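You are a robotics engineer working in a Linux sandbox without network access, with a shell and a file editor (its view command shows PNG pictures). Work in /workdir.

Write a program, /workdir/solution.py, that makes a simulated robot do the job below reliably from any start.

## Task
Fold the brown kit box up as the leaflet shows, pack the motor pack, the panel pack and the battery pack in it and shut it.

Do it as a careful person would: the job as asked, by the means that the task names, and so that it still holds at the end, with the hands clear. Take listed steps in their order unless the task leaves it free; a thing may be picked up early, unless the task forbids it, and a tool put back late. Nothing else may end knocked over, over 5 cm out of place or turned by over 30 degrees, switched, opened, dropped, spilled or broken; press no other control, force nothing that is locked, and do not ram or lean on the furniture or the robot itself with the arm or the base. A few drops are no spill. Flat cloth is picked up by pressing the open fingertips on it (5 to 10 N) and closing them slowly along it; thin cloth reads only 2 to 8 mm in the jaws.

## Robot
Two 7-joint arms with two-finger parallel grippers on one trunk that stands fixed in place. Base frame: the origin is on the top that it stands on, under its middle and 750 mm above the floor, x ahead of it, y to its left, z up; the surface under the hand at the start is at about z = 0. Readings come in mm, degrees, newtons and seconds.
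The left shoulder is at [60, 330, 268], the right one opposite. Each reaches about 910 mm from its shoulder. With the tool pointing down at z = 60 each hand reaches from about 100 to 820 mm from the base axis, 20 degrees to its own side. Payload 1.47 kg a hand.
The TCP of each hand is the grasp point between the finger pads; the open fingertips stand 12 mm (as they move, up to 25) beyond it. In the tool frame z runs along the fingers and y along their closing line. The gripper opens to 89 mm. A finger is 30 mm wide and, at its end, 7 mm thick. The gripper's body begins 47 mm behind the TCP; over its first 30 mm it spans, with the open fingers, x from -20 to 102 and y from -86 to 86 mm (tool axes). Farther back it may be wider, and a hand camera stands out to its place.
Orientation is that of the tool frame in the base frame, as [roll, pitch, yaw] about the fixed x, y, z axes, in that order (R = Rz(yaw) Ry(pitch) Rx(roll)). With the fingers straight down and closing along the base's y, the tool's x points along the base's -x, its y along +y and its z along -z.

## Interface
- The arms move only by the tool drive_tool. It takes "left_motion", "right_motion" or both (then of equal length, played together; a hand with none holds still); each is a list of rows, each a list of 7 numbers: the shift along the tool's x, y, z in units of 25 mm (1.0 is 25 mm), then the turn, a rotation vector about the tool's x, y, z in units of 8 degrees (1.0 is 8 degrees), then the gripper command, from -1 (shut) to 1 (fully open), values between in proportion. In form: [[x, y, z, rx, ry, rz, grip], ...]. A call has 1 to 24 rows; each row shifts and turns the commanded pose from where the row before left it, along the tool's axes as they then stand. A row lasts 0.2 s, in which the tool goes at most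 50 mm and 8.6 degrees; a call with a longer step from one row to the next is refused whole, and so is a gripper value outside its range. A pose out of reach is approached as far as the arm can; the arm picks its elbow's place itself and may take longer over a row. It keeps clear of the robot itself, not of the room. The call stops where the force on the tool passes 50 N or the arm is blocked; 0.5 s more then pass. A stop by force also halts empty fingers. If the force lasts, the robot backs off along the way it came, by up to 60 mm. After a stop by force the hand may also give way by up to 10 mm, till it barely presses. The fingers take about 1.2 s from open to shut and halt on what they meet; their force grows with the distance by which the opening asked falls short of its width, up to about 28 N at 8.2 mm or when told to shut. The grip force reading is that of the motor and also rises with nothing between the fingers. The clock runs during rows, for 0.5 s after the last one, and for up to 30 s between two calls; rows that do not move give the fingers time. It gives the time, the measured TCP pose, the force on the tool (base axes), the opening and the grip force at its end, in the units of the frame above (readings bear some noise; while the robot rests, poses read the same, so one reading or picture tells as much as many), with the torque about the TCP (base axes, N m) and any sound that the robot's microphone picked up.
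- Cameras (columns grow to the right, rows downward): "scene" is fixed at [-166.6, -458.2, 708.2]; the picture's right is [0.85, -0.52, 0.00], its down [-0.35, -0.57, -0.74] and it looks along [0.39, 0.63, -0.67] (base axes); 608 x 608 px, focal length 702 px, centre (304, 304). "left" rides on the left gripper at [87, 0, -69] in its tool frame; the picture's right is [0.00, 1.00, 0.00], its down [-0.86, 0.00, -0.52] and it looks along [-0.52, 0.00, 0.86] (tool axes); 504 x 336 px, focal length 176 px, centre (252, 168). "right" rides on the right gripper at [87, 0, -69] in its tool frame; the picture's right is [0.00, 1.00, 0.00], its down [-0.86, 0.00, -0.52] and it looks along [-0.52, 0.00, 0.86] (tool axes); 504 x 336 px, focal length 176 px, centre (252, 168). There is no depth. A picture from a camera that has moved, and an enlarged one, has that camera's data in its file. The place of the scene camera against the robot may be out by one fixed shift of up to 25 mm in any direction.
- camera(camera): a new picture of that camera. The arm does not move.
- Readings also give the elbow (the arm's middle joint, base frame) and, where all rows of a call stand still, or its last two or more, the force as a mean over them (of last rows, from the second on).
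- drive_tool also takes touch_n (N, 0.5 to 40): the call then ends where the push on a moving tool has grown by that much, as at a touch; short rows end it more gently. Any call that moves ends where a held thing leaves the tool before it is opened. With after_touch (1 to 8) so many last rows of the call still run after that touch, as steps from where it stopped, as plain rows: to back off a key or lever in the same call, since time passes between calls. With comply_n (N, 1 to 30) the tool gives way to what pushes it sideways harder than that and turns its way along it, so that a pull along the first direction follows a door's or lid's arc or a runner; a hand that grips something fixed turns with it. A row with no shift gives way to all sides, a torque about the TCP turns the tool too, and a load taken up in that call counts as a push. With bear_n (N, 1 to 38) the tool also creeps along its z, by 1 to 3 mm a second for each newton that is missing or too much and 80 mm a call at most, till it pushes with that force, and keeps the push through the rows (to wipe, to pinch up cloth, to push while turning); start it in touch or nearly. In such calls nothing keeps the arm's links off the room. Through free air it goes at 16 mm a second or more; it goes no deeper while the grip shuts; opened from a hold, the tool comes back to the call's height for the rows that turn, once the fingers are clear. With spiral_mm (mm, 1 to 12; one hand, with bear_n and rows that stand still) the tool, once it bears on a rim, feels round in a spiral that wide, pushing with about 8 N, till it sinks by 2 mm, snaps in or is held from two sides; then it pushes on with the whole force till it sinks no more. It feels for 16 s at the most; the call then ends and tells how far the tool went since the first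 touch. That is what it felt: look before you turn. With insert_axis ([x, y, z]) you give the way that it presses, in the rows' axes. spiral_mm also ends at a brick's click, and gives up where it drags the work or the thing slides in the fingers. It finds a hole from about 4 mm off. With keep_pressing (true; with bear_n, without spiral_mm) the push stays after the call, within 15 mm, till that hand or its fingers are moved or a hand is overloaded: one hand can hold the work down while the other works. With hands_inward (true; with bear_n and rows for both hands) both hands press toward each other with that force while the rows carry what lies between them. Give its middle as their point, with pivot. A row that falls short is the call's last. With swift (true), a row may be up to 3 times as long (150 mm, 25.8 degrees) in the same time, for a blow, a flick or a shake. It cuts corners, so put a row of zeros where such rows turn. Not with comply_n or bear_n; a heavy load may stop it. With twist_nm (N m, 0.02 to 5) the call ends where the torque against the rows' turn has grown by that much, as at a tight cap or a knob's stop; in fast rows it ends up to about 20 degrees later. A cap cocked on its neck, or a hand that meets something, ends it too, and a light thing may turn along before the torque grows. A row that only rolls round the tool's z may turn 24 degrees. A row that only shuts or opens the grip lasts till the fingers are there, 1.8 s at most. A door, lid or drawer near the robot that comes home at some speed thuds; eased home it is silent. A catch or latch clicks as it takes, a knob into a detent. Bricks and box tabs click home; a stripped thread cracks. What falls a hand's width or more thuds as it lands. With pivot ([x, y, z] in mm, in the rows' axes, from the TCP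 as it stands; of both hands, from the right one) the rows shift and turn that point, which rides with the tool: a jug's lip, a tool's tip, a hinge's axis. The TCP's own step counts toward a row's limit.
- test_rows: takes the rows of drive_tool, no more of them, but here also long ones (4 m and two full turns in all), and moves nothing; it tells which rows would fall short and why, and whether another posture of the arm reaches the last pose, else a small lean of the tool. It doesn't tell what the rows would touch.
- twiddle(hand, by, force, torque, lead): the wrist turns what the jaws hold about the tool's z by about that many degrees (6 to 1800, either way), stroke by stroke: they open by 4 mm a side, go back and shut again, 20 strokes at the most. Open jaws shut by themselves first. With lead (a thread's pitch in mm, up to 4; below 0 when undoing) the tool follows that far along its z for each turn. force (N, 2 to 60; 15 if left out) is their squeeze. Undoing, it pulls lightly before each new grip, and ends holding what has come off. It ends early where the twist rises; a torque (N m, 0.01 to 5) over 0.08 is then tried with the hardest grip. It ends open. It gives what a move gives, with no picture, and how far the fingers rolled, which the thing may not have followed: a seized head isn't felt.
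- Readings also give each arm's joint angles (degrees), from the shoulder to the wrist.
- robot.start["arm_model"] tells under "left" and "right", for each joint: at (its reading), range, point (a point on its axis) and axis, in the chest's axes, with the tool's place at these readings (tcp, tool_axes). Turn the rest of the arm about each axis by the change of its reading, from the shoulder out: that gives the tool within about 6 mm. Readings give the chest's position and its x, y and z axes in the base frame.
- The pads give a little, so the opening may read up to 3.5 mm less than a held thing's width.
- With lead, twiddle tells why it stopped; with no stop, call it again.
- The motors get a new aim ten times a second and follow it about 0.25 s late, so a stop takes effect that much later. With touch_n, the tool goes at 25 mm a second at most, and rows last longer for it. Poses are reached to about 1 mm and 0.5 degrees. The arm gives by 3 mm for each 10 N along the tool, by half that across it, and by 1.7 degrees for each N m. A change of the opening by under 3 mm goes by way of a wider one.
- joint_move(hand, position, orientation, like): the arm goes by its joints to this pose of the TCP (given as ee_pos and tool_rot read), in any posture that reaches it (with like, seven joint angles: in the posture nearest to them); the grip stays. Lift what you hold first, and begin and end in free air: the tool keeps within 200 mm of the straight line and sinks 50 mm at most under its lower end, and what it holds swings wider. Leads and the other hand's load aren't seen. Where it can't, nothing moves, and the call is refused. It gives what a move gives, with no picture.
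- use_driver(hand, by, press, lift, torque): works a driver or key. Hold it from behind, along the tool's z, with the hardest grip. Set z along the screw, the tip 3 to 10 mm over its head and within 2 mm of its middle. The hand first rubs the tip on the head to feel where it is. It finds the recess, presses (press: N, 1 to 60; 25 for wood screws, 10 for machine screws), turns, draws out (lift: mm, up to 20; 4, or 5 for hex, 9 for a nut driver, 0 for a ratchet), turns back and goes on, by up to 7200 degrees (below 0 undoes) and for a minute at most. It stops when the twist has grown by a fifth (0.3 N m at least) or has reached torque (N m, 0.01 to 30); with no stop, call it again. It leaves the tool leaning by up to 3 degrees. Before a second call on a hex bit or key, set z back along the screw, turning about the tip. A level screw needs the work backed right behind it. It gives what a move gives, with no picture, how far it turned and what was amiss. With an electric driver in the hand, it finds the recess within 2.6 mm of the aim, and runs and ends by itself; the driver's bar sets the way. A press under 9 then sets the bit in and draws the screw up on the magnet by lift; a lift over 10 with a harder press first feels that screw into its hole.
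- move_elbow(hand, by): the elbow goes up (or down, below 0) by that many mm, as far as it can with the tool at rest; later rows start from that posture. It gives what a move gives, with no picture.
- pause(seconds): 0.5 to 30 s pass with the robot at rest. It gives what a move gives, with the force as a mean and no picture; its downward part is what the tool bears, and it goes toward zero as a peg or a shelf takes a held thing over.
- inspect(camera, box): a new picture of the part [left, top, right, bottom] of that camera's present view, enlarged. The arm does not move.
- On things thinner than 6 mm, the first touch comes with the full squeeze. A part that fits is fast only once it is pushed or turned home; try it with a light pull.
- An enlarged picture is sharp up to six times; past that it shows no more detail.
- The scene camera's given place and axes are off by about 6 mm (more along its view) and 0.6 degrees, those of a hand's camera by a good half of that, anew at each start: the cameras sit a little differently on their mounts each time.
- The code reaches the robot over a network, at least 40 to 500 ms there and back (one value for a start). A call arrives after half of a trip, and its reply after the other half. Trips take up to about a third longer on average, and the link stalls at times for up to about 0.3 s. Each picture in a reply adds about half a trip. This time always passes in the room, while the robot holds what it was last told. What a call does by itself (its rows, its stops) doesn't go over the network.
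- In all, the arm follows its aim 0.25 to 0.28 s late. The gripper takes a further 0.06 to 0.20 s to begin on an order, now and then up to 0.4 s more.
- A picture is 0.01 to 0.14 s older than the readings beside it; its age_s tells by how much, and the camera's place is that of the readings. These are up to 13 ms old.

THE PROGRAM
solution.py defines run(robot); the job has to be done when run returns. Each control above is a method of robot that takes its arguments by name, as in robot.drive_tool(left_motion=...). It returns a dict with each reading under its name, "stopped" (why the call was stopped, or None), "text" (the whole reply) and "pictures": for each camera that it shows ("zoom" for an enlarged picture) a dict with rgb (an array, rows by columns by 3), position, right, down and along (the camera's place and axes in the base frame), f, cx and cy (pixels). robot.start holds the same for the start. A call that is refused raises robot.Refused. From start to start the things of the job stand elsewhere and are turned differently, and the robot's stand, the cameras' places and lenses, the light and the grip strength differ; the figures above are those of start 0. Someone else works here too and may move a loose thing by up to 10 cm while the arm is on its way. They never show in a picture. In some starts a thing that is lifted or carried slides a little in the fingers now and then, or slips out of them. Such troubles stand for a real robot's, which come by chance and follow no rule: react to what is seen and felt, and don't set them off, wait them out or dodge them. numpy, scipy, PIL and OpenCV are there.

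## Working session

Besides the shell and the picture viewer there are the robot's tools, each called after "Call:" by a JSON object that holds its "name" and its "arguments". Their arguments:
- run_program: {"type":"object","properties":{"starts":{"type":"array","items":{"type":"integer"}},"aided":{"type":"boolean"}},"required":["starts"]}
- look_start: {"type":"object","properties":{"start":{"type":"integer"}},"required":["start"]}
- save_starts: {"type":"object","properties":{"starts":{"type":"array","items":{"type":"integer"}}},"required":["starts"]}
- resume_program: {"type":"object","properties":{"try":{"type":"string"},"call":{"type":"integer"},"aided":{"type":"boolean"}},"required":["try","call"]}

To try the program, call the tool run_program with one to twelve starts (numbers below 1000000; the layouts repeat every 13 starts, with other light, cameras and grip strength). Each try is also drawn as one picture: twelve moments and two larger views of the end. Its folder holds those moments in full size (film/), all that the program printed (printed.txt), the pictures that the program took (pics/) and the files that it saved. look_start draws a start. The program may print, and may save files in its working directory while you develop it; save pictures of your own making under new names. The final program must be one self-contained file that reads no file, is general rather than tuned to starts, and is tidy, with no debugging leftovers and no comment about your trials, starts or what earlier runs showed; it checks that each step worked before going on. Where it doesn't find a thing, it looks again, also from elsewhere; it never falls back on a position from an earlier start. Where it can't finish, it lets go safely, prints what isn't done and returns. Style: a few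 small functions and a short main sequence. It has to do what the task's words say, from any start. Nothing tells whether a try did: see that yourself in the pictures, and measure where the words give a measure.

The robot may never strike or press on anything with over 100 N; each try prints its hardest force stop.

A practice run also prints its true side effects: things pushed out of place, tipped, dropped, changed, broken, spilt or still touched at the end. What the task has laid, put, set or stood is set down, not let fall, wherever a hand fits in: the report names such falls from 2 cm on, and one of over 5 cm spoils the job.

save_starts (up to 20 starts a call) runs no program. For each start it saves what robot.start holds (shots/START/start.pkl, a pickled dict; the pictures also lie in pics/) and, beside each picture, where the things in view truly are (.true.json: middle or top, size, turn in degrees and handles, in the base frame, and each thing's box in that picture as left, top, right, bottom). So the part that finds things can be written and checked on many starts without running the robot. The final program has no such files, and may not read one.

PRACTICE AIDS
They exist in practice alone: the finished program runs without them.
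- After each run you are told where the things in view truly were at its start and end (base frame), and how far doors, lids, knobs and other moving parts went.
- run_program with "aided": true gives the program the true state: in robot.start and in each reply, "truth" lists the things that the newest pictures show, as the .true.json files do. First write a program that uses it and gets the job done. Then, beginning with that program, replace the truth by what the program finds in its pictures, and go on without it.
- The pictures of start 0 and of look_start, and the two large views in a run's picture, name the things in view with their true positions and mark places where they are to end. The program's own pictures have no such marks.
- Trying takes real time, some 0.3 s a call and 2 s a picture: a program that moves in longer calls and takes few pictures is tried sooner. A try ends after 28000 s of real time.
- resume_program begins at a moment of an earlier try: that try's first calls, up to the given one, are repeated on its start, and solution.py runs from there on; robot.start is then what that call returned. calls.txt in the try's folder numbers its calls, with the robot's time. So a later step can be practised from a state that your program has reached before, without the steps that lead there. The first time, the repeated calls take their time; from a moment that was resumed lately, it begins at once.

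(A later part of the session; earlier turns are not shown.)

Call:
{"name": "run_program", "arguments": {"starts": [39,40,41,42,43,44,45,46,47,48,49,50], "aided": true}}

```text
start 39: the program ran to its end; ended at 831 s after 518 calls; force stops 0; side effects: none; picture: runs/065_start39/film.png
truly, at the start (base frame, mm): brown kit box middle [163.0, 152.0, 2.0], turned 0.0 degrees; motor pack middle [318.0, -121.0, 22.0], turned 127.0 degrees; brown kit box inside top [163.0, 154.0, 3.0], turned 0.0 degrees; panel pack middle [252.0, -162.0, 17.0], turned 118.0 degrees; battery pack middle [186.0, -204.0, 18.0], turned 130.0 degrees; box leaflet middle [420.0, 187.0, 133.0], turned -88.0 degrees; brown kit box right side middle [284.0, 153.0, 2.0], turned to 0.0 degrees (shut 90.0, open 0.0); brown kit box right front ear middle [284.0, 56.0, 2.0], turned to -0.0 degrees (shut 90.0, open 0.0); brown kit box right back ear middle [283.0, 248.0, 2.0], turned to 0.0 degrees (shut 90.0, open 0.0); pack board middle [252.0, -162.0, 4.0], turned 122.0 degrees; brown kit box right lid wing middle [272.0, 342.0, 2.0], turned to 0.0 degrees (shut 90.0, open 0.0); brown kit box front wall middle [164.0, 56.0, 2.0], turned to -0.0 degrees (shut 90.0, open 0.0); brown kit box back wall middle [162.0, 248.0, 2.0], turned to -0.0 degrees (shut 90.0, open 0.0); brown kit box wall top middle [164.0, 29.0, 2.0], turned to -0.0 degrees (shut 90.0, open 0.0); brown kit box inner wall middle [164.0, 2.0, 2.0], turned to 0.0 degrees (shut 90.0, open 0.0); brown kit box lid middle [162.0, 339.0, 2.0], turned to 0.0 degrees (shut 90.0, open 0.0)
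truly, at the end (base frame, mm): brown kit box inside top [190.0, 38.0, 3.0], turned -3.0 degrees; brown kit box lid middle [190.0, 43.0, 48.0], turned to 94.2 degrees (shut 90.0, open 0.0); brown kit box wall top middle [185.0, -32.0, 50.0], turned to 85.6 degrees (shut 90.0, open 0.0); brown kit box back wall middle [194.0, 109.0, 26.0], turned to 87.5 degrees (shut 90.0, open 0.0); brown kit box left lid wing middle [99.0, 46.0, 29.0], turned to 93.1 degrees (shut 90.0, open 0.0); brown kit box lid flap middle [186.0, -24.0, 26.0], turned to 85.5 degrees (shut 90.0, open 0.0); brown kit box inner wall middle [186.0, -28.0, 26.0], turned to 93.5 degrees (shut 90.0, open 0.0); brown kit box right lid wing middle [280.0, 36.0, 29.0], turned to 93.8 degrees (shut 90.0, open 0.0); brown kit box left side middle [93.0, 42.0, 26.0], turned to 89.5 degrees (shut 90.0, open 0.0); brown kit box front wall middle [185.0, -35.0, 26.0], turned to 89.4 degrees (shut 90.0, open 0.0); brown kit box right side middle [286.0, 31.0, 26.0], turned to 89.5 degrees (shut 90.0, open 0.0); box leaflet middle [424.0, 187.0, 133.0], turned -87.0 degrees; pack board middle [252.0, -162.0, 4.0], turned 122.0 degrees
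truly, parts that move: brown kit box right side turns from 90 (shut) to 0 (open) degrees: 0 at the start, 0 to 146.8 on the way, 89.5 at the end; brown kit box right front ear turns from 90 (shut) to 0 (open) degrees: -0 at the start, -26.3 to 148.6 on the way, 89.6 at the end; brown kit box right back ear turns from 90 (shut) to 0 (open) degrees: 0 at the start, -26.2 to 172 on the way, 89.4 at the end; brown kit box right lid wing turns from 90 (shut) to 0 (open) degrees: 0 at the start, 0 to 172 on the way, 93.8 at the end; brown kit box front wall turns from 90 (shut) to 0 (open) degrees: -0 at the start, -0.2 to 90.5 on the way, 89.4 at the end; brown kit box back wall turns from 90 (shut) to 0 (open) degrees: -0 at the start, -0.1 to 91.3 on the way, 87.5 at the end; brown kit box wall top turns from 90 (shut) to 0 (open) degrees: -0 at the start, -0 to 87.4 on the way, 85.6 at the end; brown kit box inner wall turns from 90 (shut) to 0 (open) degrees: 0 at the start, 0 to 109.8 on the way, 93.5 at the end
0 S50 65
far_side: the far side does not stand

start 40: the program ran to its end; ended at 919 s after 573 calls; force stops 0; side effects: none; picture: runs/065_start40/film.png
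truly, at the start (base frame, mm): brown kit box middle [180.0, 150.0, 2.0], turned -16.0 degrees; motor pack middle [270.0, -349.0, 22.0], turned 22.0 degrees; brown kit box inside top [180.0, 152.0, 3.0], turned -16.0 degrees; panel pack middle [247.0, -274.0, 17.0], turned 13.0 degrees; battery pack middle [223.0, -200.0, 18.0], turned 25.0 degrees; box leaflet middle [515.0, -29.0, 133.0], turned -108.0 degrees; brown kit box right side middle [296.0, 117.0, 2.0], turned to 0.0 degrees (shut 90.0, open 0.0); pack board middle [247.0, -274.0, 4.0], turned 17.0 degrees; brown kit box right back ear middle [322.0, 208.0, 2.0], turned to 0.0 degrees (shut 90.0, open 0.0); brown kit box right front ear middle [268.0, 23.0, 2.0], turned to -0.0 degrees (shut 90.0, open 0.0); brown kit box right lid wing middle [339.0, 301.0, 2.0], turned to 0.0 degrees (shut 90.0, open 0.0); brown kit box back wall middle [207.0, 242.0, 2.0], turned to -0.0 degrees (shut 90.0, open 0.0); brown kit box front wall middle [153.0, 58.0, 2.0], turned to -0.0 degrees (shut 90.0, open 0.0); brown kit box wall top middle [145.0, 32.0, 2.0], turned to -0.0 degrees (shut 90.0, open 0.0); brown kit box inner wall middle [138.0, 6.0, 2.0], turned to 0.0 degrees (shut 90.0, open 0.0); brown kit box lid middle [232.0, 329.0, 2.0], turned to 0.0 degrees (shut 90.0, open 0.0)
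truly, at the end (base frame, mm): brown kit box middle [199.0, -22.0, 2.0], turned -11.0 degrees; motor pack middle [155.0, -44.0, 17.0], turned -11.0 degrees; brown kit box inside top [199.0, -20.0, 3.0], turned -11.0 degrees; panel pack middle [240.0, -34.0, 12.0], turned -9.0 degrees; battery pack middle [164.0, 15.0, 13.0], turned -10.0 degrees; brown kit box lid flap middle [211.0, 44.0, 180.0], turned to 53.4 degrees (shut 90.0, open 0.0); brown kit box lid middle [216.0, 69.0, 105.0], turned to 47.1 degrees (shut 90.0, open 0.0); brown kit box left lid wing middle [123.0, 68.0, 105.0], turned to 91.8 degrees (shut 90.0, open 0.0); brown kit box right lid wing middle [303.0, 35.0, 105.0], turned to 92.4 degrees (shut 90.0, open 0.0); brown kit box left back ear middle [143.0, 58.0, 26.0], turned to 88.9 degrees (shut 90.0, open 0.0); brown kit box back wall middle [215.0, 64.0, 20.0], turned to 50.7 degrees (shut 90.0, open 0.0); brown kit box right back ear middle [280.0, 33.0, 25.0], turned to 89.3 degrees (shut 90.0, open 0.0); brown kit box left side middle [104.0, -4.0, 26.0], turned to 89.8 degrees (shut 90.0, open 0.0); brown kit box wall top middle [187.0, -89.0, 50.0], turned to 78.6 degrees (shut 90.0, open 0.0); brown kit box inner wall middle [187.0, -86.0, 27.0], turned to 100.4 degrees (shut 90.0, open 0.0); brown kit box right side middle [294.0, -40.0, 26.0], turned to 90.0 degrees (shut 90.0, open 0.0)
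truly, parts that move: brown kit box right side turns from 90 (shut) to 0 (open) degrees: 0 at the start, 0 to 147 on the way, 90 at the end; brown kit box right back ear turns from 90 (shut) to 0 (open) degrees: 0 at the start, -27 to 172 on the way, 89.3 at the end; brown kit box right front ear turns from 90 (shut) to 0 (open) degrees: -0 at the start, -27.1 to 149.6 on the way, 89.6 at the end; brown kit box right lid wing turns from 90 (shut) to 0 (open) degrees: 0 at the start, 0 to 172 on the way, 92.4 at the end; brown kit box back wall turns from 90 (shut) to 0 (open) degrees: -0 at the start, -1 to 90.6 on the way, 50.7 at the end; brown kit box front wall turns from 90 (shut) to 0 (open) degrees: -0 at the start, -0.2 to 90.7 on the way, 89.5 at the end; brown kit box wall top turns from 90 (shut) to 0 (open) degrees: -0 at the start, -0 to 82.8 on the way, 78.6 at the end; brown kit box inner wall turns from 90 (shut) to 0 (open) degrees: 0 at the start, 0 to 124.4 on the way, 100.4 at the end
1 H70 65
Stopped: shut_lid did not work. Not done: shut lid

start 41: the program ran to its end; ended at 912 s after 607 calls; force stops 0; side effects: none; picture: runs/065_start41/film.png
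truly, at the start (base frame, mm): brown kit box middle [164.0, -140.0, 2.0], turned -11.0 degrees; motor pack middle [84.0, -575.0, 22.0], turned -52.0 degrees; brown kit box inside top [164.0, -139.0, 3.0], turned -11.0 degrees; panel pack middle [150.0, -532.0, 17.0], turned -61.0 degrees; battery pack middle [215.0, -489.0, 18.0], turned -49.0 degrees; box leaflet middle [462.0, -190.0, 133.0], turned -106.0 degrees; brown kit box right lid wing middle [309.0, 23.0, 2.0], turned to 0.0 degrees (shut 90.0, open 0.0); brown kit box right back ear middle [301.0, -71.0, 2.0], turned to 0.0 degrees (shut 90.0, open 0.0); pack board middle [150.0, -532.0, 4.0], turned -57.0 degrees; brown kit box right side middle [282.0, -164.0, 2.0], turned to 0.0 degrees (shut 90.0, open 0.0); brown kit box lid middle [201.0, 42.0, 2.0], turned to 0.0 degrees (shut 90.0, open 0.0); yellow t-shirt middle [101.0, -1023.0, 36.0]; brown kit box back wall middle [183.0, -47.0, 2.0], turned to -0.0 degrees (shut 90.0, open 0.0); brown kit box lid flap middle [218.0, 126.0, 2.0], turned to 0.0 degrees (shut 90.0, open 0.0); brown kit box right front ear middle [262.0, -260.0, 2.0], turned to -0.0 degrees (shut 90.0, open 0.0); blue tray middle [195.0, -1035.0, 20.0], turned -90.0 degrees
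truly, at the end (base frame, mm): brown kit box inside top [189.0, 38.0, 3.0], turned -2.0 degrees; brown kit box lid middle [189.0, 43.0, 48.0], turned to 93.9 degrees (shut 90.0, open 0.0); brown kit box wall top middle [186.0, -32.0, 50.0], turned to 80.6 degrees (shut 90.0, open 0.0); brown kit box back wall middle [191.0, 109.0, 26.0], turned to 87.5 degrees (shut 90.0, open 0.0); brown kit box left lid wing middle [98.0, 44.0, 30.0], turned to 92.9 degrees (shut 90.0, open 0.0); brown kit box right lid wing middle [280.0, 38.0, 30.0], turned to 91.0 degrees (shut 90.0, open 0.0); brown kit box inner wall middle [186.0, -28.0, 27.0], turned to 98.5 degrees (shut 90.0, open 0.0); brown kit box left side middle [92.0, 40.0, 26.0], turned to 89.4 degrees (shut 90.0, open 0.0); brown kit box front wall middle [186.0, -35.0, 26.0], turned to 89.5 degrees (shut 90.0, open 0.0); brown kit box right side middle [285.0, 33.0, 26.0], turned to 89.4 degrees (shut 90.0, open 0.0); box leaflet middle [462.0, -190.0, 133.0], turned -106.0 degrees
truly, parts that move: brown kit box right lid wing turns from 90 (shut) to 0 (open) degrees: 0 at the start, 0 to 172 on the way, 91 at the end; brown kit box right back ear turns from 90 (shut) to 0 (open) degrees: 0 at the start, -24.1 to 172 on the way, 89.5 at the end; brown kit box right side turns from 90 (shut) to 0 (open) degrees: 0 at the start, 0 to 146.1 on the way, 89.4 at the end; brown kit box lid turns from 90 (shut) to 0 (open) degrees: 0 at the start, -1.1 to 93.9 on the way, 93.9 at the end; brown kit box back wall turns from 90 (shut) to 0 (open) degrees: -0 at the start, -1 to 91.3 on the way, 87.5 at the end; brown kit box lid flap turns from 90 (shut) to 0 (open) degrees: 0 at the start, 0 to 133.2 on the way, 85.8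 at the end; brown kit box right front ear turns from 90 (shut) to 0 (open) degrees: -0 at the start, -24.2 to 149.2 on the way, 89.6 at the end; brown kit box inner wall turns from 90 (shut) to 0 (open) degrees: 0 at the start, 0 to 125.8 on the way, 98.5 at the end
2 S50 65
front_wall: the jaws missed the card
near_wing: the card gives way

start 42: the program ran to its end; ended at 922 s after 573 calls; force stops 1, the hardest at 62 N; side effects: none; picture: runs/065_start42/film.png
truly, at the start (base frame, mm): brown kit box middle [174.0, 145.0, 2.0], turned -12.0 degrees; motor pack middle [197.0, -169.0, 22.0], turned -63.0 degrees; brown kit box inside top [174.0, 147.0, 3.0], turned -12.0 degrees; panel pack middle [270.0, -140.0, 17.0], turned -72.0 degrees; battery pack middle [342.0, -111.0, 18.0], turned -60.0 degrees; box leaflet middle [473.0, 211.0, 133.0], turned -81.0 degrees; pack board middle [270.0, -140.0, 4.0], turned -68.0 degrees; brown kit box right back ear middle [312.0, 213.0, 2.0], turned to 0.0 degrees (shut 90.0, open 0.0); brown kit box right side middle [292.0, 120.0, 2.0], turned to 0.0 degrees (shut 90.0, open 0.0); brown kit box right lid wing middle [321.0, 307.0, 2.0], turned to 0.0 degrees (shut 90.0, open 0.0); brown kit box right front ear middle [272.0, 25.0, 2.0], turned to -0.0 degrees (shut 90.0, open 0.0); brown kit box back wall middle [194.0, 239.0, 2.0], turned to -0.0 degrees (shut 90.0, open 0.0); brown kit box lid middle [213.0, 327.0, 2.0], turned to 0.0 degrees (shut 90.0, open 0.0); brown kit box front wall middle [154.0, 52.0, 2.0], turned to -0.0 degrees (shut 90.0, open 0.0); brown kit box wall top middle [148.0, 25.0, 2.0], turned to -0.0 degrees (shut 90.0, open 0.0); brown kit box lid flap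 middle [231.0, 411.0, 2.0], turned to 0.0 degrees (shut 90.0, open 0.0)
truly, at the end (base frame, mm): brown kit box middle [190.0, 42.0, 2.0], turned -2.0 degrees; motor pack middle [147.0, 15.0, 17.0], turned 178.0 degrees; panel pack middle [227.0, 37.0, 12.0], turned 178.0 degrees; brown kit box lid flap middle [191.0, 93.0, 179.0], turned to 42.8 degrees (shut 90.0, open 0.0); brown kit box lid middle [192.0, 127.0, 104.0], turned to 52.8 degrees (shut 90.0, open 0.0); brown kit box right lid wing middle [283.0, 106.0, 102.0], turned to 93.4 degrees (shut 90.0, open 0.0); brown kit box wall top middle [188.0, -26.0, 50.0], turned to 84.3 degrees (shut 90.0, open 0.0); brown kit box back wall middle [192.0, 129.0, 21.0], turned to 51.9 degrees (shut 90.0, open 0.0); brown kit box right back ear middle [261.0, 108.0, 26.0], turned to 90.7 degrees (shut 90.0, open 0.0); brown kit box inner wall middle [188.0, -22.0, 27.0], turned to 94.8 degrees (shut 90.0, open 0.0); brown kit box left side middle [93.0, 45.0, 26.0], turned to 89.0 degrees (shut 90.0, open 0.0); brown kit box front wall middle [188.0, -29.0, 26.0], turned to 89.4 degrees (shut 90.0, open 0.0); brown kit box right side middle [286.0, 40.0, 26.0], turned to 89.4 degrees (shut 90.0, open 0.0); pack board middle [270.0, -144.0, 4.0], turned -68.0 degrees; box leaflet middle [473.0, 211.0, 133.0], turned -81.0 degrees
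truly, parts that move: brown kit box right back ear turns from 90 (shut) to 0 (open) degrees: 0 at the start, -24.4 to 172 on the way, 90.7 at the end; brown kit box right side turns from 90 (shut) to 0 (open) degrees: 0 at the start, -0.1 to 146.1 on the way, 89.4 at the end; brown kit box right lid wing turns from 90 (shut) to 0 (open) degrees: 0 at the start, 0 to 172 on the way, 93.4 at the end; brown kit box right front ear turns from 90 (shut) to 0 (open) degrees: -0 at the start, -24.4 to 146.3 on the way, 89.6 at the end; brown kit box back wall turns from 90 (shut) to 0 (open) degrees: -0 at the start, -0.2 to 91.2 on the way, 51.9 at the end; brown kit box lid turns from 90 (shut) to 0 (open) degrees: 0 at the start, -2.1 to 88.8 on the way, 52.8 at the end; brown kit box front wall turns from 90 (shut) to 0 (open) degrees: -0 at the start, -0.2 to 90.5 on the way, 89.4 at the end; brown kit box wall top turns from 90 (shut) to 0 (open) degrees: -0 at the start, -0 to 87.3 on the way, 84.3 at the end
3 S50 77
far_side: the far side does not stand
shut_lid: stopped in row 5 (left hand): the force on the tool passed its limit at 62 N (the readings are from after the stop); the commanded pose is now the measured one
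Stopped: shut_lid did not work. Not done: shut lid

start 43: the program ran to its end; ended at 944 s after 624 calls; force stops 0; side effects: none; picture: runs/065_start43/film.png
truly, at the start (base frame, mm): brown kit box middle [152.0, -148.0, 2.0], turned -22.0 degrees; motor pack middle [215.0, -491.0, 22.0], turned 106.0 degrees; brown kit box inside top [153.0, -146.0, 3.0], turned -22.0 degrees; panel pack middle [138.0, -506.0, 17.0], turned 97.0 degrees; battery pack middle [62.0, -521.0, 18.0], turned 109.0 degrees; box leaflet middle [482.0, -148.0, 133.0], turned -84.0 degrees; yellow t-shirt middle [101.0, -923.0, 36.0]; brown kit box right lid wing middle [325.0, -13.0, 2.0], turned to 0.0 degrees (shut 90.0, open 0.0); brown kit box right back ear middle [300.0, -104.0, 2.0], turned to 0.0 degrees (shut 90.0, open 0.0); brown kit box lid middle [222.0, 25.0, 2.0], turned to 0.0 degrees (shut 90.0, open 0.0); pack board middle [138.0, -506.0, 4.0], turned 101.0 degrees; blue tray middle [195.0, -935.0, 20.0], turned -90.0 degrees; brown kit box right side middle [264.0, -193.0, 2.0], turned to 0.0 degrees (shut 90.0, open 0.0); brown kit box back wall middle [188.0, -59.0, 2.0], turned to -0.0 degrees (shut 90.0, open 0.0); brown kit box lid flap middle [254.0, 105.0, 2.0], turned to 0.0 degrees (shut 90.0, open 0.0); brown kit box right front ear middle [228.0, -283.0, 2.0], turned to -0.0 degrees (shut 90.0, open 0.0)
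truly, at the end (base frame, mm): brown kit box middle [192.0, 20.0, 2.0], turned -6.0 degrees; motor pack middle [148.0, -3.0, 17.0], turned 173.0 degrees; panel pack middle [231.0, 13.0, 12.0], turned 174.0 degrees; battery pack middle [154.0, 50.0, 13.0], turned 173.0 degrees; brown kit box lid flap middle [199.0, 90.0, 185.0], turned to 34.4 degrees (shut 90.0, open 0.0); brown kit box lid middle [202.0, 112.0, 104.0], turned to 47.8 degrees (shut 90.0, open 0.0); brown kit box left lid wing middle [110.0, 104.0, 105.0], turned to 93.4 degrees (shut 90.0, open 0.0); brown kit box right lid wing middle [291.0, 84.0, 105.0], turned to 90.8 degrees (shut 90.0, open 0.0); brown kit box wall top middle [185.0, -48.0, 50.0], turned to 86.0 degrees (shut 90.0, open 0.0); brown kit box left back ear middle [130.0, 96.0, 25.0], turned to 89.2 degrees (shut 90.0, open 0.0); brown kit box back wall middle [201.0, 106.0, 20.0], turned to 50.3 degrees (shut 90.0, open 0.0); brown kit box right back ear middle [269.0, 81.0, 26.0], turned to 88.5 degrees (shut 90.0, open 0.0); brown kit box left side middle [96.0, 30.0, 26.0], turned to 90.4 degrees (shut 90.0, open 0.0); brown kit box inner wall middle [185.0, -44.0, 26.0], turned to 93.1 degrees (shut 90.0, open 0.0); brown kit box right side middle [288.0, 10.0, 26.0], turned to 89.5 degrees (shut 90.0, open 0.0); brown kit box front wall middle [184.0, -51.0, 26.0], turned to 89.4 degrees (shut 90.0, open 0.0)
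truly, parts that move: brown kit box right lid wing turns from 90 (shut) to 0 (open) degrees: 0 at the start, 0 to 172 on the way, 90.8 at the end; brown kit box right back ear turns from 90 (shut) to 0 (open) degrees: 0 at the start, -25.2 to 172 on the way, 88.5 at the end; brown kit box lid turns from 90 (shut) to 0 (open) degrees: 0 at the start, -1.2 to 89.2 on the way, 47.8 at the end; brown kit box right side turns from 90 (shut) to 0 (open) degrees: 0 at the start, 0 to 146.5 on the way, 89.5 at the end; brown kit box back wall turns from 90 (shut) to 0 (open) degrees: -0 at the start, -0.2 to 90.5 on the way, 50.3 at the end; brown kit box lid flap turns from 90 (shut) to 0 (open) degrees: 0 at the start, 0 to 130.4 on the way, 34.4 at the end; brown kit box right front ear turns from 90 (shut) to 0 (open) degrees: -0 at the start, -25.2 to 146.8 on the way, 89.6 at the end; brown kit box wall top turns from 90 (shut) to 0 (open) degrees: -0 at the start, -0 to 88.5 on the way, 86 at the end
4 H70 65
pack_box: stopped in row 8 (right hand): the held thing left the tool; the commanded pose is now the measured one
Stopped: shut_lid did not work. Not done: shut lid

start 44: the program ran to its end; ended at 925 s after 577 calls; force stops 1, the hardest at 61 N; side effects: none; picture: runs/065_start44/film.png
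truly, at the start (base frame, mm): brown kit box middle [175.0, 171.0, 2.0], turned -4.0 degrees; motor pack middle [196.0, -201.0, 22.0], turned 89.0 degrees; brown kit box inside top [175.0, 172.0, 3.0], turned -4.0 degrees; panel pack middle [118.0, -193.0, 17.0], turned 80.0 degrees; battery pack middle [40.0, -186.0, 18.0], turned 92.0 degrees; box leaflet middle [442.0, 124.0, 133.0], turned -88.0 degrees; brown kit box right side middle [295.0, 162.0, 2.0], turned to 0.0 degrees (shut 90.0, open 0.0); brown kit box right front ear middle [288.0, 64.0, 2.0], turned to -0.0 degrees (shut 90.0, open 0.0); brown kit box right back ear middle [302.0, 257.0, 2.0], turned to 0.0 degrees (shut 90.0, open 0.0); brown kit box front wall middle [168.0, 75.0, 2.0], turned to -0.0 degrees (shut 90.0, open 0.0); brown kit box wall top middle [166.0, 48.0, 2.0], turned to -0.0 degrees (shut 90.0, open 0.0); brown kit box inner wall middle [164.0, 21.0, 2.0], turned to 0.0 degrees (shut 90.0, open 0.0); brown kit box back wall middle [182.0, 266.0, 2.0], turned to -0.0 degrees (shut 90.0, open 0.0); brown kit box right lid wing middle [299.0, 351.0, 2.0], turned to 0.0 degrees (shut 90.0, open 0.0); pack board middle [118.0, -193.0, 4.0], turned 84.0 degrees
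truly, at the end (base frame, mm): brown kit box middle [191.0, 41.0, 2.0], turned -1.0 degrees; motor pack middle [150.0, 14.0, 17.0], turned -1.0 degrees; brown kit box inside top [191.0, 43.0, 3.0], turned -1.0 degrees; panel pack middle [231.0, 37.0, 12.0], turned 0.0 degrees; battery pack middle [149.0, 70.0, 13.0], turned -1.0 degrees; brown kit box lid flap middle [192.0, 98.0, 178.0], turned to 51.5 degrees (shut 90.0, open 0.0); brown kit box lid middle [192.0, 129.0, 105.0], turned to 49.9 degrees (shut 90.0, open 0.0); brown kit box left lid wing middle [100.0, 112.0, 104.0], turned to 91.5 degrees (shut 90.0, open 0.0); brown kit box right lid wing middle [282.0, 110.0, 104.0], turned to 95.2 degrees (shut 90.0, open 0.0); brown kit box wall top middle [190.0, -27.0, 50.0], turned to 82.8 degrees (shut 90.0, open 0.0); brown kit box left back ear middle [122.0, 108.0, 26.0], turned to 95.3 degrees (shut 90.0, open 0.0); brown kit box back wall middle [192.0, 128.0, 21.0], turned to 51.8 degrees (shut 90.0, open 0.0); brown kit box right back ear middle [262.0, 107.0, 26.0], turned to 92.4 degrees (shut 90.0, open 0.0); brown kit box inner wall middle [190.0, -23.0, 27.0], turned to 96.3 degrees (shut 90.0, open 0.0); brown kit box left side middle [94.0, 43.0, 26.0], turned to 89.1 degrees (shut 90.0, open 0.0); brown kit box front wall middle [190.0, -31.0, 26.0], turned to 89.4 degrees (shut 90.0, open 0.0)
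truly, parts that move: brown kit box right side turns from 90 (shut) to 0 (open) degrees: 0 at the start, 0 to 146.1 on the way, 89.4 at the end; brown kit box right front ear turns from 90 (shut) to 0 (open) degrees: -0 at the start, -24.1 to 147.1 on the way, 89.6 at the end; brown kit box right back ear turns from 90 (shut) to 0 (open) degrees: 0 at the start, -24.1 to 172 on the way, 92.4 at the end; brown kit box front wall turns from 90 (shut) to 0 (open) degrees: -0 at the start, -0.2 to 90.6 on the way, 89.4 at the end; brown kit box wall top turns from 90 (shut) to 0 (open) degrees: -0 at the start, -1.9 to 86.1 on the way, 82.8 at the end; brown kit box inner wall turns from 90 (shut) to 0 (open) degrees: 0 at the start, 0 to 110.8 on the way, 96.3 at the end; brown kit box back wall turns from 90 (shut) to 0 (open) degrees: -0 at the start, -0.3 to 91.3 on the way, 51.8 at the end; brown kit box right lid wing turns from 90 (shut) to 0 (open) degrees: 0 at the start, 0 to 172 on the way, 95.2 at the end
5 S40 65
near_side: the near side does not stand
shut_lid: stopped in row 5 (left hand): the force on the tool passed its limit at 61 N (the readings are from after the stop); the commanded pose is now the measured one
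Stopped: shut_lid did not work. Not done: shut lid

start 45: the program ran to its end; ended at 1013 s after 624 calls; force stops 0; side effects: none; picture: runs/065_start45/film.png
truly, at the start (base frame, mm): brown kit box middle [120.0, 182.0, 2.0], turned 175.0 degrees; motor pack middle [173.0, 520.0, 22.0], turned 51.0 degrees; brown kit box inside top [120.0, 181.0, 3.0], turned 175.0 degrees; panel pack middle [117.0, 574.0, 17.0], turned 42.0 degrees; battery pack middle [62.0, 629.0, 18.0], turned 54.0 degrees; pack board middle [117.0, 574.0, 4.0], turned 46.0 degrees; yellow t-shirt middle [149.0, 973.0, 36.0]; blue tray middle [55.0, 985.0, 20.0], turned 90.0 degrees; brown kit box left back ear middle [233.0, 78.0, 2.0], turned to 0.0 degrees (shut 90.0, open 0.0); brown kit box left lid wing middle [215.0, -15.0, 2.0], turned to 0.0 degrees (shut 90.0, open 0.0); brown kit box left side middle [241.0, 172.0, 2.0], turned to 0.0 degrees (shut 90.0, open 0.0)
truly, at the end (base frame, mm): brown kit box middle [191.0, 32.0, 2.0], turned -165.0 degrees; motor pack middle [147.0, 49.0, 17.0], turned 14.0 degrees; brown kit box inside top [191.0, 30.0, 3.0], turned -165.0 degrees; panel pack middle [231.0, 45.0, 12.0], turned 14.0 degrees; brown kit box lid flap middle [209.0, -36.0, 178.0], turned to 63.5 degrees (shut 90.0, open 0.0); brown kit box lid middle [215.0, -61.0, 105.0], turned to 45.6 degrees (shut 90.0, open 0.0); brown kit box left lid wing middle [299.0, -20.0, 106.0], turned to 92.5 degrees (shut 90.0, open 0.0); brown kit box back wall middle [213.0, -52.0, 20.0], turned to 50.1 degrees (shut 90.0, open 0.0); brown kit box left back ear middle [276.0, -17.0, 26.0], turned to 88.9 degrees (shut 90.0, open 0.0); brown kit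 box right side middle [98.0, 8.0, 26.0], turned to 90.7 degrees (shut 90.0, open 0.0); brown kit box wall top middle [174.0, 98.0, 50.0], turned to 79.1 degrees (shut 90.0, open 0.0); brown kit box left side middle [285.0, 56.0, 26.0], turned to 89.3 degrees (shut 90.0, open 0.0); brown kit box inner wall middle [175.0, 95.0, 27.0], turned to 99.9 degrees (shut 90.0, open 0.0); brown kit box front wall middle [173.0, 102.0, 26.0], turned to 89.5 degrees (shut 90.0, open 0.0)
truly, parts that move: brown kit box left back ear turns from 90 (shut) to 0 (open) degrees: 0 at the start, -21.9 to 172 on the way, 88.9 at the end; brown kit box left lid wing turns from 90 (shut) to 0 (open) degrees: 0 at the start, 0 to 172 on the way, 92.5 at the end; brown kit box left side turns from 90 (shut) to 0 (open) degrees: 0 at the start, 0 to 145.1 on the way, 89.3 at the end; brown kit box left front ear turns from 90 (shut) to 0 (open) degrees: -0 at the start, -21.9 to 148.6 on the way, 89.6 at the end; brown kit box inner wall turns from 90 (shut) to 0 (open) degrees: 0 at the start, 0 to 122.8 on the way, 99.9 at the end; brown kit box wall top turns from 90 (shut) to 0 (open) degrees: -0 at the start, -0 to 83.6 on the way, 79.1 at the end; brown kit box front wall turns from 90 (shut) to 0 (open) degrees: -0 at the start, -0.2 to 90.6 on the way, 89.5 at the end; brown kit box right front ear turns from 90 (shut) to 0 (open) degrees: -0 at the start, -29.2 to 146.3 on the way, 89.6 at the end
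6 H70 77
Stopped: shut_lid did not work. Not done: shut lid

start 46: the program ran to its end; ended at 848 s after 542 calls; force stops 1, the hardest at 64 N; side effects: none; picture: runs/065_start46/film.png
truly, at the start (base frame, mm): brown kit box middle [70.0, -152.0, 2.0], turned -177.0 degrees; motor pack middle [216.0, 192.0, 22.0], turned 105.0 degrees; brown kit box inside top [70.0, -153.0, 3.0], turned -177.0 degrees; brown kit box left front ear middle [185.0, -47.0, 2.0], turned to -0.0 degrees (shut 90.0, open 0.0); brown kit box left side middle [191.0, -145.0, 2.0], turned to 0.0 degrees (shut 90.0, open 0.0); pack board middle [139.0, 178.0, 4.0], turned 100.0 degrees
truly, at the end (base frame, mm): brown kit box middle [192.0, -42.0, 2.0], turned -179.0 degrees; motor pack middle [152.0, -19.0, 17.0], turned -178.0 degrees; brown kit box inside top [192.0, -44.0, 3.0], turned -179.0 degrees; panel pack middle [234.0, -37.0, 12.0], turned -179.0 degrees; battery pack middle [154.0, -67.0, 13.0], turned -179.0 degrees; brown kit box lid flap middle [193.0, -87.0, 165.0], turned to 79.3 degrees (shut 90.0, open 0.0); brown kit box lid middle [193.0, -125.0, 104.0], turned to 53.8 degrees (shut 90.0, open 0.0); brown kit box right lid wing middle [102.0, -108.0, 101.0], turned to 93.1 degrees (shut 90.0, open 0.0); brown kit box left lid wing middle [283.0, -105.0, 101.0], turned to 95.2 degrees (shut 90.0, open 0.0); brown kit box wall top middle [191.0, 26.0, 50.0], turned to 83.8 degrees (shut 90.0, open 0.0); brown kit box right back ear middle [123.0, -109.0, 25.0], turned to 94.8 degrees (shut 90.0, open 0.0); brown kit box back wall middle [193.0, -129.0, 21.0], turned to 52.2 degrees (shut 90.0, open 0.0); brown kit box inner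 wall middle [191.0, 22.0, 27.0], turned to 95.3 degrees (shut 90.0, open 0.0); brown kit box left back ear middle [263.0, -108.0, 26.0], turned to 92.2 degrees (shut 90.0, open 0.0); brown kit box right side middle [95.0, -44.0, 26.0], turned to 90.1 degrees (shut 90.0, open 0.0); brown kit box front wall middle [191.0, 30.0, 26.0], turned to 89.4 degrees (shut 90.0, open 0.0)
truly, parts that move: brown kit box left front ear turns from 90 (shut) to 0 (open) degrees: -0 at the start, -21.3 to 144.4 on the way, 89.6 at the end; brown kit box left side turns from 90 (shut) to 0 (open) degrees: 0 at the start, 0 to 144.9 on the way, 89.6 at the end; brown kit box left lid wing turns from 90 (shut) to 0 (open) degrees: 0 at the start, 0 to 172 on the way, 95.2 at the end; brown kit box left back ear turns from 90 (shut) to 0 (open) degrees: 0 at the start, -21.3 to 172 on the way, 92.2 at the end; brown kit box lid turns from 90 (shut) to 0 (open) degrees: 0 at the start, -1.1 to 90.4 on the way, 53.8 at the end; brown kit box lid flap turns from 90 (shut) to 0 (open) degrees: 0 at the start, 0 to 153.2 on the way, 79.3 at the end; brown kit box back wall turns from 90 (shut) to 0 (open) degrees: -0 at the start, -0.5 to 91.5 on the way, 52.2 at the end; brown kit box front wall turns from 90 (shut) to 0 (open) degrees: -0 at the start, -0.2 to 90.6 on the way, 89.4 at the end
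7 S50 77
shut_lid: stopped in row 4 (right hand): the force on the tool passed its limit at 64 N (the readings are from after the stop); the commanded pose is now the measured one
Stopped: shut_lid did not work. Not done: shut lid

start 47: the program ran to its end; ended at 1135 s after 630 calls; force stops 1, the hardest at 65 N; side effects: none; picture: runs/065_start47/film.png
truly, at the start (base frame, mm): brown kit box middle [151.0, -144.0, 2.0], turned -176.0 degrees; motor pack middle [200.0, 269.0, 22.0], turned -178.0 degrees; brown kit box inside top [151.0, -146.0, 3.0], turned -176.0 degrees; panel pack middle [195.0, 191.0, 17.0], turned 173.0 degrees; battery pack middle [191.0, 114.0, 18.0], turned -175.0 degrees; brown kit box left side middle [271.0, -137.0, 2.0], turned to 0.0 degrees (shut 90.0, open 0.0); brown kit box left back ear middle [277.0, -232.0, 2.0], turned to 0.0 degrees (shut 90.0, open 0.0); brown kit box left front ear middle [265.0, -40.0, 2.0], turned to -0.0 degrees (shut 90.0, open 0.0); brown kit box left lid wing middle [273.0, -326.0, 2.0], turned to 0.0 degrees (shut 90.0, open 0.0); pack board middle [195.0, 191.0, 4.0], turned 177.0 degrees; brown kit box back wall middle [157.0, -240.0, 2.0], turned to -0.0 degrees (shut 90.0, open 0.0); brown kit box front wall middle [145.0, -49.0, 2.0], turned to -0.0 degrees (shut 90.0, open 0.0); brown kit box wall top middle [143.0, -21.0, 2.0], turned to -0.0 degrees (shut 90.0, open 0.0); brown kit box lid middle [162.0, -330.0, 2.0], turned to 0.0 degrees (shut 90.0, open 0.0); brown kit box inner wall middle [142.0, 5.0, 2.0], turned to 0.0 degrees (shut 90.0, open 0.0)
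truly, at the end (base frame, mm): brown kit box middle [189.0, -42.0, 2.0], turned -179.0 degrees; motor pack middle [151.0, -16.0, 17.0], turned -179.0 degrees; brown kit box inside top [189.0, -43.0, 3.0], turned -179.0 degrees; panel pack middle [232.0, -37.0, 12.0], turned -178.0 degrees; battery pack middle [147.0, -71.0, 13.0], turned -180.0 degrees; brown kit box lid flap middle [190.0, -83.0, 158.0], turned to 94.3 degrees (shut 90.0, open 0.0); brown kit box lid middle [190.0, -121.0, 103.0], turned to 55.8 degrees (shut 90.0, open 0.0); brown kit box left lid wing middle [279.0, -102.0, 100.0], turned to 97.9 degrees (shut 90.0, open 0.0); brown kit box wall top middle [188.0, 27.0, 50.0], turned to 79.2 degrees (shut 90.0, open 0.0); brown kit box back wall middle [190.0, -128.0, 21.0], turned to 52.6 degrees (shut 90.0, open 0.0); brown kit box inner wall middle [188.0, 23.0, 27.0], turned to 99.8 degrees (shut 90.0, open 0.0); brown kit box left back ear middle [260.0, -106.0, 26.0], turned to 94.7 degrees (shut 90.0, open 0.0); brown kit box right side middle [92.0, -43.0, 26.0], turned to 89.5 degrees (shut 90.0, open 0.0); brown kit box front wall middle [188.0, 30.0, 26.0], turned to 89.5 degrees (shut 90.0, open 0.0); brown kit box left side middle [286.0, -40.0, 26.0], turned to 89.6 degrees (shut 90.0, open 0.0); pack board middle [195.0, 193.0, 4.0], turned 177.0 degrees
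truly, parts that move: brown kit box left side turns from 90 (shut) to 0 (open) degrees: 0 at the start, 0 to 145.9 on the way, 89.6 at the end; brown kit box left back ear turns from 90 (shut) to 0 (open) degrees: 0 at the start, -23.7 to 172 on the way, 94.7 at the end; brown kit box left front ear turns from 90 (shut) to 0 (open) degrees: -0 at the start, -23.7 to 148 on the way, 89.6 at the end; brown kit box left lid wing turns from 90 (shut) to 0 (open) degrees: 0 at the start, 0 to 172 on the way, 97.9 at the end; brown kit box back wall turns from 90 (shut) to 0 (open) degrees: -0 at the start, -1.3 to 90.7 on the way, 52.6 at the end; brown kit box front wall turns from 90 (shut) to 0 (open) degrees: -0 at the start, -0.2 to 90.7 on the way, 89.5 at the end; brown kit box wall top turns from 90 (shut) to 0 (open) degrees: -0 at the start, -2.4 to 83.3 on the way, 79.2 at the end; brown kit box lid turns from 90 (shut) to 0 (open) degrees: 0 at the start, -1 to 94.6 on the way, 55.8 at the end
8 S50 92
roll_wall: the tabs do not click
shut_lid: stopped in row 4 (right hand): the force on the tool passed its limit at 65 N (the readings are from after the stop); the commanded pose is now the measured one
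Stopped: shut_lid did not work. Not done: shut lid

start 48: the program ran to its end; ended at 1172 s after 584 calls; force stops 0; side effects: none; picture: runs/065_start48/film.png
truly, at the start (base frame, mm): brown kit box middle [195.0, -161.0, 2.0], turned 161.0 degrees; brown kit box inside top [195.0, -163.0, 3.0], turned 161.0 degrees; panel pack middle [133.0, 195.0, 17.0], turned 85.0 degrees; battery pack middle [55.0, 197.0, 18.0], turned 97.0 degrees; brown kit box left front ear middle [341.0, -107.0, 2.0], turned to -0.0 degrees (shut 90.0, open 0.0); brown kit box left side middle [310.0, -200.0, 2.0], turned to 0.0 degrees (shut 90.0, open 0.0); brown kit box left back ear middle [279.0, -290.0, 2.0], turned to 0.0 degrees (shut 90.0, open 0.0); brown kit box front wall middle [226.0, -70.0, 2.0], turned to -0.0 degrees (shut 90.0, open 0.0); brown kit box wall top middle [234.0, -44.0, 2.0], turned to -0.0 degrees (shut 90.0, open 0.0); brown kit box inner wall middle [243.0, -19.0, 2.0], turned to 0.0 degrees (shut 90.0, open 0.0); brown kit box back wall middle [165.0, -252.0, 2.0], turned to -0.0 degrees (shut 90.0, open 0.0); brown kit box left lid wing middle [240.0, -376.0, 2.0], turned to 0.0 degrees (shut 90.0, open 0.0); pack board middle [133.0, 195.0, 4.0], turned 89.0 degrees; brown kit box lid middle [136.0, -338.0, 2.0], turned to 0.0 degrees (shut 90.0, open 0.0); brown kit box right front ear middle [112.0, -31.0, 2.0], turned to -0.0 degrees (shut 90.0, open 0.0); brown kit box right side middle [81.0, -123.0, 2.0], turned to 0.0 degrees (shut 90.0, open 0.0)
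truly, at the end (base frame, mm): brown kit box middle [203.0, 21.0, 2.0], turned -173.0 degrees; motor pack middle [162.0, 38.0, 17.0], turned -174.0 degrees; brown kit box inside top [204.0, 20.0, 3.0], turned -173.0 degrees; panel pack middle [247.0, 26.0, 12.0], turned -175.0 degrees; battery pack middle [168.0, -12.0, 13.0], turned -174.0 degrees; brown kit box lid flap middle [211.0, -44.0, 176.0], turned to 64.7 degrees (shut 90.0, open 0.0); brown kit box lid middle [214.0, -71.0, 105.0], turned to 47.2 degrees (shut 90.0, open 0.0); brown kit box right lid wing middle [122.0, -64.0, 105.0], turned to 95.4 degrees (shut 90.0, open 0.0); brown kit box left lid wing middle [301.0, -43.0, 105.0], turned to 97.7 degrees (shut 90.0, open 0.0); brown kit box right back ear middle [142.0, -55.0, 25.0], turned to 89.4 degrees (shut 90.0, open 0.0); brown kit box back wall middle [214.0, -65.0, 20.0], turned to 50.3 degrees (shut 90.0, open 0.0); brown kit box left back ear middle [281.0, -39.0, 26.0], turned to 88.9 degrees (shut 90.0, open 0.0); brown kit box right side middle [108.0, 10.0, 26.0], turned to 90.1 degrees (shut 90.0, open 0.0); brown kit box wall top middle [195.0, 90.0, 50.0], turned to 80.4 degrees (shut 90.0, open 0.0); brown kit box left side middle [299.0, 33.0, 26.0], turned to 89.6 degrees (shut 90.0, open 0.0); brown kit box inner wall middle [196.0, 86.0, 27.0], turned to 98.6 degrees (shut 90.0, open 0.0)
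truly, parts that move: brown kit box left front ear turns from 90 (shut) to 0 (open) degrees: -0 at the start, -23.7 to 147.2 on the way, 89.6 at the end; brown kit box left side turns from 90 (shut) to 0 (open) degrees: 0 at the start, 0 to 145.6 on the way, 89.6 at the end; brown kit box left back ear turns from 90 (shut) to 0 (open) degrees: 0 at the start, -23.7 to 172 on the way, 88.9 at the end; brown kit box front wall turns from 90 (shut) to 0 (open) degrees: -0 at the start, -0.2 to 90.6 on the way, 89.5 at the end; brown kit box wall top turns from 90 (shut) to 0 (open) degrees: -0 at the start, -1.1 to 84.9 on the way, 80.4 at the end; brown kit box inner wall turns from 90 (shut) to 0 (open) degrees: 0 at the start, 0 to 125.9 on the way, 98.6 at the end; brown kit box back wall turns from 90 (shut) to 0 (open) degrees: -0 at the start, -1 to 90.7 on the way, 50.3 at the end; brown kit box left lid wing turns from 90 (shut) to 0 (open) degrees: 0 at the start, 0 to 172 on the way, 97.7 at the end
9 H70 77
Stopped: shut_lid did not work. Not done: shut lid

start 49: the program ran to its end; ended at 523 s after 305 calls; force stops 0; side effects: none; picture: runs/065_start49/film.png
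truly, at the start (base frame, mm): brown kit box middle [73.0, -180.0, 2.0], turned -172.0 degrees; motor pack middle [155.0, 72.0, 22.0], turned -1.0 degrees; brown kit box inside top [73.0, -182.0, 3.0], turned -172.0 degrees; panel pack middle [163.0, 150.0, 17.0], turned -10.0 degrees; battery pack middle [171.0, 228.0, 18.0], turned 2.0 degrees; brown kit box left back ear middle [206.0, -257.0, 2.0], turned to 0.0 degrees (shut 90.0, open 0.0); brown kit box left lid wing middle [209.0, -352.0, 2.0], turned to 0.0 degrees (shut 90.0, open 0.0); brown kit box left side middle [192.0, -163.0, 2.0], turned to 0.0 degrees (shut 90.0, open 0.0); pack board middle [163.0, 150.0, 4.0], turned -6.0 degrees; brown kit box left front ear middle [178.0, -66.0, 2.0], turned to -0.0 degrees (shut 90.0, open 0.0); brown kit box back wall middle [87.0, -275.0, 2.0], turned to -0.0 degrees (shut 90.0, open 0.0); brown kit box lid middle [100.0, -365.0, 2.0], turned to 0.0 degrees (shut 90.0, open 0.0); brown kit box lid flap middle [112.0, -450.0, 2.0], turned to 0.0 degrees (shut 90.0, open 0.0)
truly, at the end (base frame, mm): brown kit box middle [185.0, -54.0, 2.0], turned -179.0 degrees; motor pack middle [158.0, 76.0, 22.0], turned 0.0 degrees; brown kit box inside top [185.0, -55.0, 3.0], turned -179.0 degrees; panel pack middle [165.0, 153.0, 17.0], turned -9.0 degrees; battery pack middle [172.0, 231.0, 18.0], turned 3.0 degrees; brown kit box wall top middle [183.0, 15.0, 50.0], turned to 82.5 degrees (shut 90.0, open 0.0); brown kit box inner wall middle [184.0, 11.0, 27.0], turned to 96.5 degrees (shut 90.0, open 0.0); brown kit box right back ear middle [116.0, -120.0, 26.0], turned to 95.6 degrees (shut 90.0, open 0.0); brown kit box front wall middle [183.0, 18.0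, 26.0], turned to 89.4 degrees (shut 90.0, open 0.0); brown kit box left back ear middle [255.0, -119.0, 26.0], turned to 93.4 degrees (shut 90.0, open 0.0); brown kit box right side middle [88.0, -55.0, 26.0], turned to 89.4 degrees (shut 90.0, open 0.0); brown kit box left side middle [281.0, -52.0, 26.0], turned to 90.0 degrees (shut 90.0, open 0.0); brown kit box back wall middle [186.0, -149.0, 2.0], turned to -0.1 degrees (shut 90.0, open 0.0); brown kit box lid middle [188.0, -240.0, 2.0], turned to 0.0 degrees (shut 90.0, open 0.0); brown kit box right lid wing middle [77.0, -245.0, 2.0], turned to 0.1 degrees (shut 90.0, open 0.0); brown kit box left lid wing middle [298.0, -241.0, 2.0], turned to 0.1 degrees (shut 90.0, open 0.0)
truly, parts that move: brown kit box left back ear turns from 90 (shut) to 0 (open) degrees: 0 at the start, -25.8 to 172 on the way, 93.4 at the end; brown kit box left lid wing turns from 90 (shut) to 0 (open) degrees: 0 at the start, 0 to 0.1 on the way, 0.1 at the end; brown kit box left side turns from 90 (shut) to 0 (open) degrees: 0 at the start, 0 to 146.6 on the way, 90 at the end; brown kit box left front ear turns from 90 (shut) to 0 (open) degrees: -0 at the start, -25.9 to 146.5 on the way, 89.6 at the end; brown kit box back wall turns from 90 (shut) to 0 (open) degrees: -0 at the start, -1 to 0.2 on the way, -0.1 at the end; brown kit box lid turns from 90 (shut) to 0 (open) degrees: 0 at the start, -0.1 to 0.1 on the way, 0 at the end; brown kit box lid flap turns from 90 (shut) to 0 (open) degrees: 0 at the start, 0 to 0 on the way, 0 at the end; brown kit box front wall turns from 90 (shut) to 0 (open) degrees: -0 at the start, -0.2 to 90.6 on the way, 89.4 at the end
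10 S50 65
far_side: the far side does not stand
clear_the_way: there is no room to set a pack aside
clear_the_way: there is no room to set a pack aside
clear_the_way: there is no room to set a pack aside
clear_the_way: there is no room to set a pack aside
Stopped: clear_the_way did not work. Not done: clear the way, near wing, far wing, fold flap, back wall, pack box, shut lid

start 50: the program ran to its end; ended at 1011 s after 559 calls; force stops 0; side effects: none; picture: runs/065_start50/film.png
truly, at the start (base frame, mm): brown kit box middle [158.0, 107.0, 2.0], turned 7.0 degrees; motor pack middle [90.0, -182.0, 22.0], turned -78.0 degrees; brown kit box inside top [157.0, 109.0, 3.0], turned 7.0 degrees; panel pack middle [167.0, -173.0, 17.0], turned -87.0 degrees; battery pack middle [245.0, -163.0, 18.0], turned -75.0 degrees; box leaflet middle [440.0, 1.0, 133.0], turned -84.0 degrees; brown kit box right side middle [277.0, 123.0, 2.0], turned to 0.0 degrees (shut 90.0, open 0.0); brown kit box right front ear middle [290.0, 26.0, 2.0], turned to -0.0 degrees (shut 90.0, open 0.0); brown kit box right back ear middle [265.0, 217.0, 2.0], turned to 0.0 degrees (shut 90.0, open 0.0); pack board middle [167.0, -173.0, 4.0], turned -83.0 degrees; brown kit box front wall middle [170.0, 12.0, 2.0], turned to -0.0 degrees (shut 90.0, open 0.0); brown kit box wall top middle [173.0, -15.0, 2.0], turned to -0.0 degrees (shut 90.0, open 0.0); brown kit box inner wall middle [177.0, -41.0, 2.0], turned to 0.0 degrees (shut 90.0, open 0.0); brown kit box right lid wing middle [242.0, 309.0, 2.0], turned to 0.0 degrees (shut 90.0, open 0.0); brown kit box back wall middle [145.0, 202.0, 2.0], turned to -0.0 degrees (shut 90.0, open 0.0)
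truly, at the end (base frame, mm): brown kit box middle [199.0, -24.0, 2.0], turned -8.0 degrees; motor pack middle [159.0, -48.0, 17.0], turned 172.0 degrees; brown kit box inside top [200.0, -22.0, 3.0], turned -8.0 degrees; panel pack middle [242.0, -34.0, 12.0], turned 172.0 degrees; battery pack middle [164.0, 10.0, 13.0], turned 171.0 degrees; brown kit box lid flap middle [209.0, 41.0, 180.0], turned to 54.3 degrees (shut 90.0, open 0.0); brown kit box lid middle [212.0, 68.0, 105.0], turned to 47.2 degrees (shut 90.0, open 0.0); brown kit box left lid wing middle [120.0, 63.0, 105.0], turned to 92.9 degrees (shut 90.0, open 0.0); brown kit box right lid wing middle [300.0, 37.0, 105.0], turned to 94.2 degrees (shut 90.0, open 0.0); brown kit box left back ear middle [140.0, 54.0, 25.0], turned to 89.1 degrees (shut 90.0, open 0.0); brown kit box back wall middle [212.0, 62.0, 20.0], turned to 51.0 degrees (shut 90.0, open 0.0); brown kit box right back ear middle [278.0, 35.0, 25.0], turned to 89.4 degrees (shut 90.0, open 0.0); brown kit box left side middle [104.0, -10.0, 26.0], turned to 90.0 degrees (shut 90.0, open 0.0); brown kit box wall top middle [190.0, -91.0, 50.0], turned to 81.2 degrees (shut 90.0, open 0.0); brown kit box right side middle [295.0, -37.0, 26.0], turned to 90.5 degrees (shut 90.0, open 0.0); brown kit box inner wall middle [190.0, -88.0, 27.0], turned to 97.8 degrees (shut 90.0, open 0.0)
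truly, parts that move: brown kit box right side turns from 90 (shut) to 0 (open) degrees: 0 at the start, 0 to 145.6 on the way, 90.5 at the end; brown kit box right front ear turns from 90 (shut) to 0 (open) degrees: -0 at the start, -23.4 to 145.5 on the way, 89.6 at the end; brown kit box right back ear turns from 90 (shut) to 0 (open) degrees: 0 at the start, -23.4 to 172 on the way, 89.4 at the end; brown kit box front wall turns from 90 (shut) to 0 (open) degrees: -0 at the start, -0.2 to 90.5 on the way, 89.5 at the end; brown kit box wall top turns from 90 (shut) to 0 (open) degrees: -0 at the start, -0.3 to 85.5 on the way, 81.2 at the end; brown kit box inner wall turns from 90 (shut) to 0 (open) degrees: 0 at the start, 0 to 115.7 on the way, 97.8 at the end; brown kit box right lid wing turns from 90 (shut) to 0 (open) degrees: 0 at the start, 0 to 172 on the way, 94.2 at the end; brown kit box back wall turns from 90 (shut) to 0 (open) degrees: -0 at the start, -0.2 to 90.6 on the way, 51 at the end
11 H70 65
Stopped: shut_lid did not work. Not done: shut lid
```

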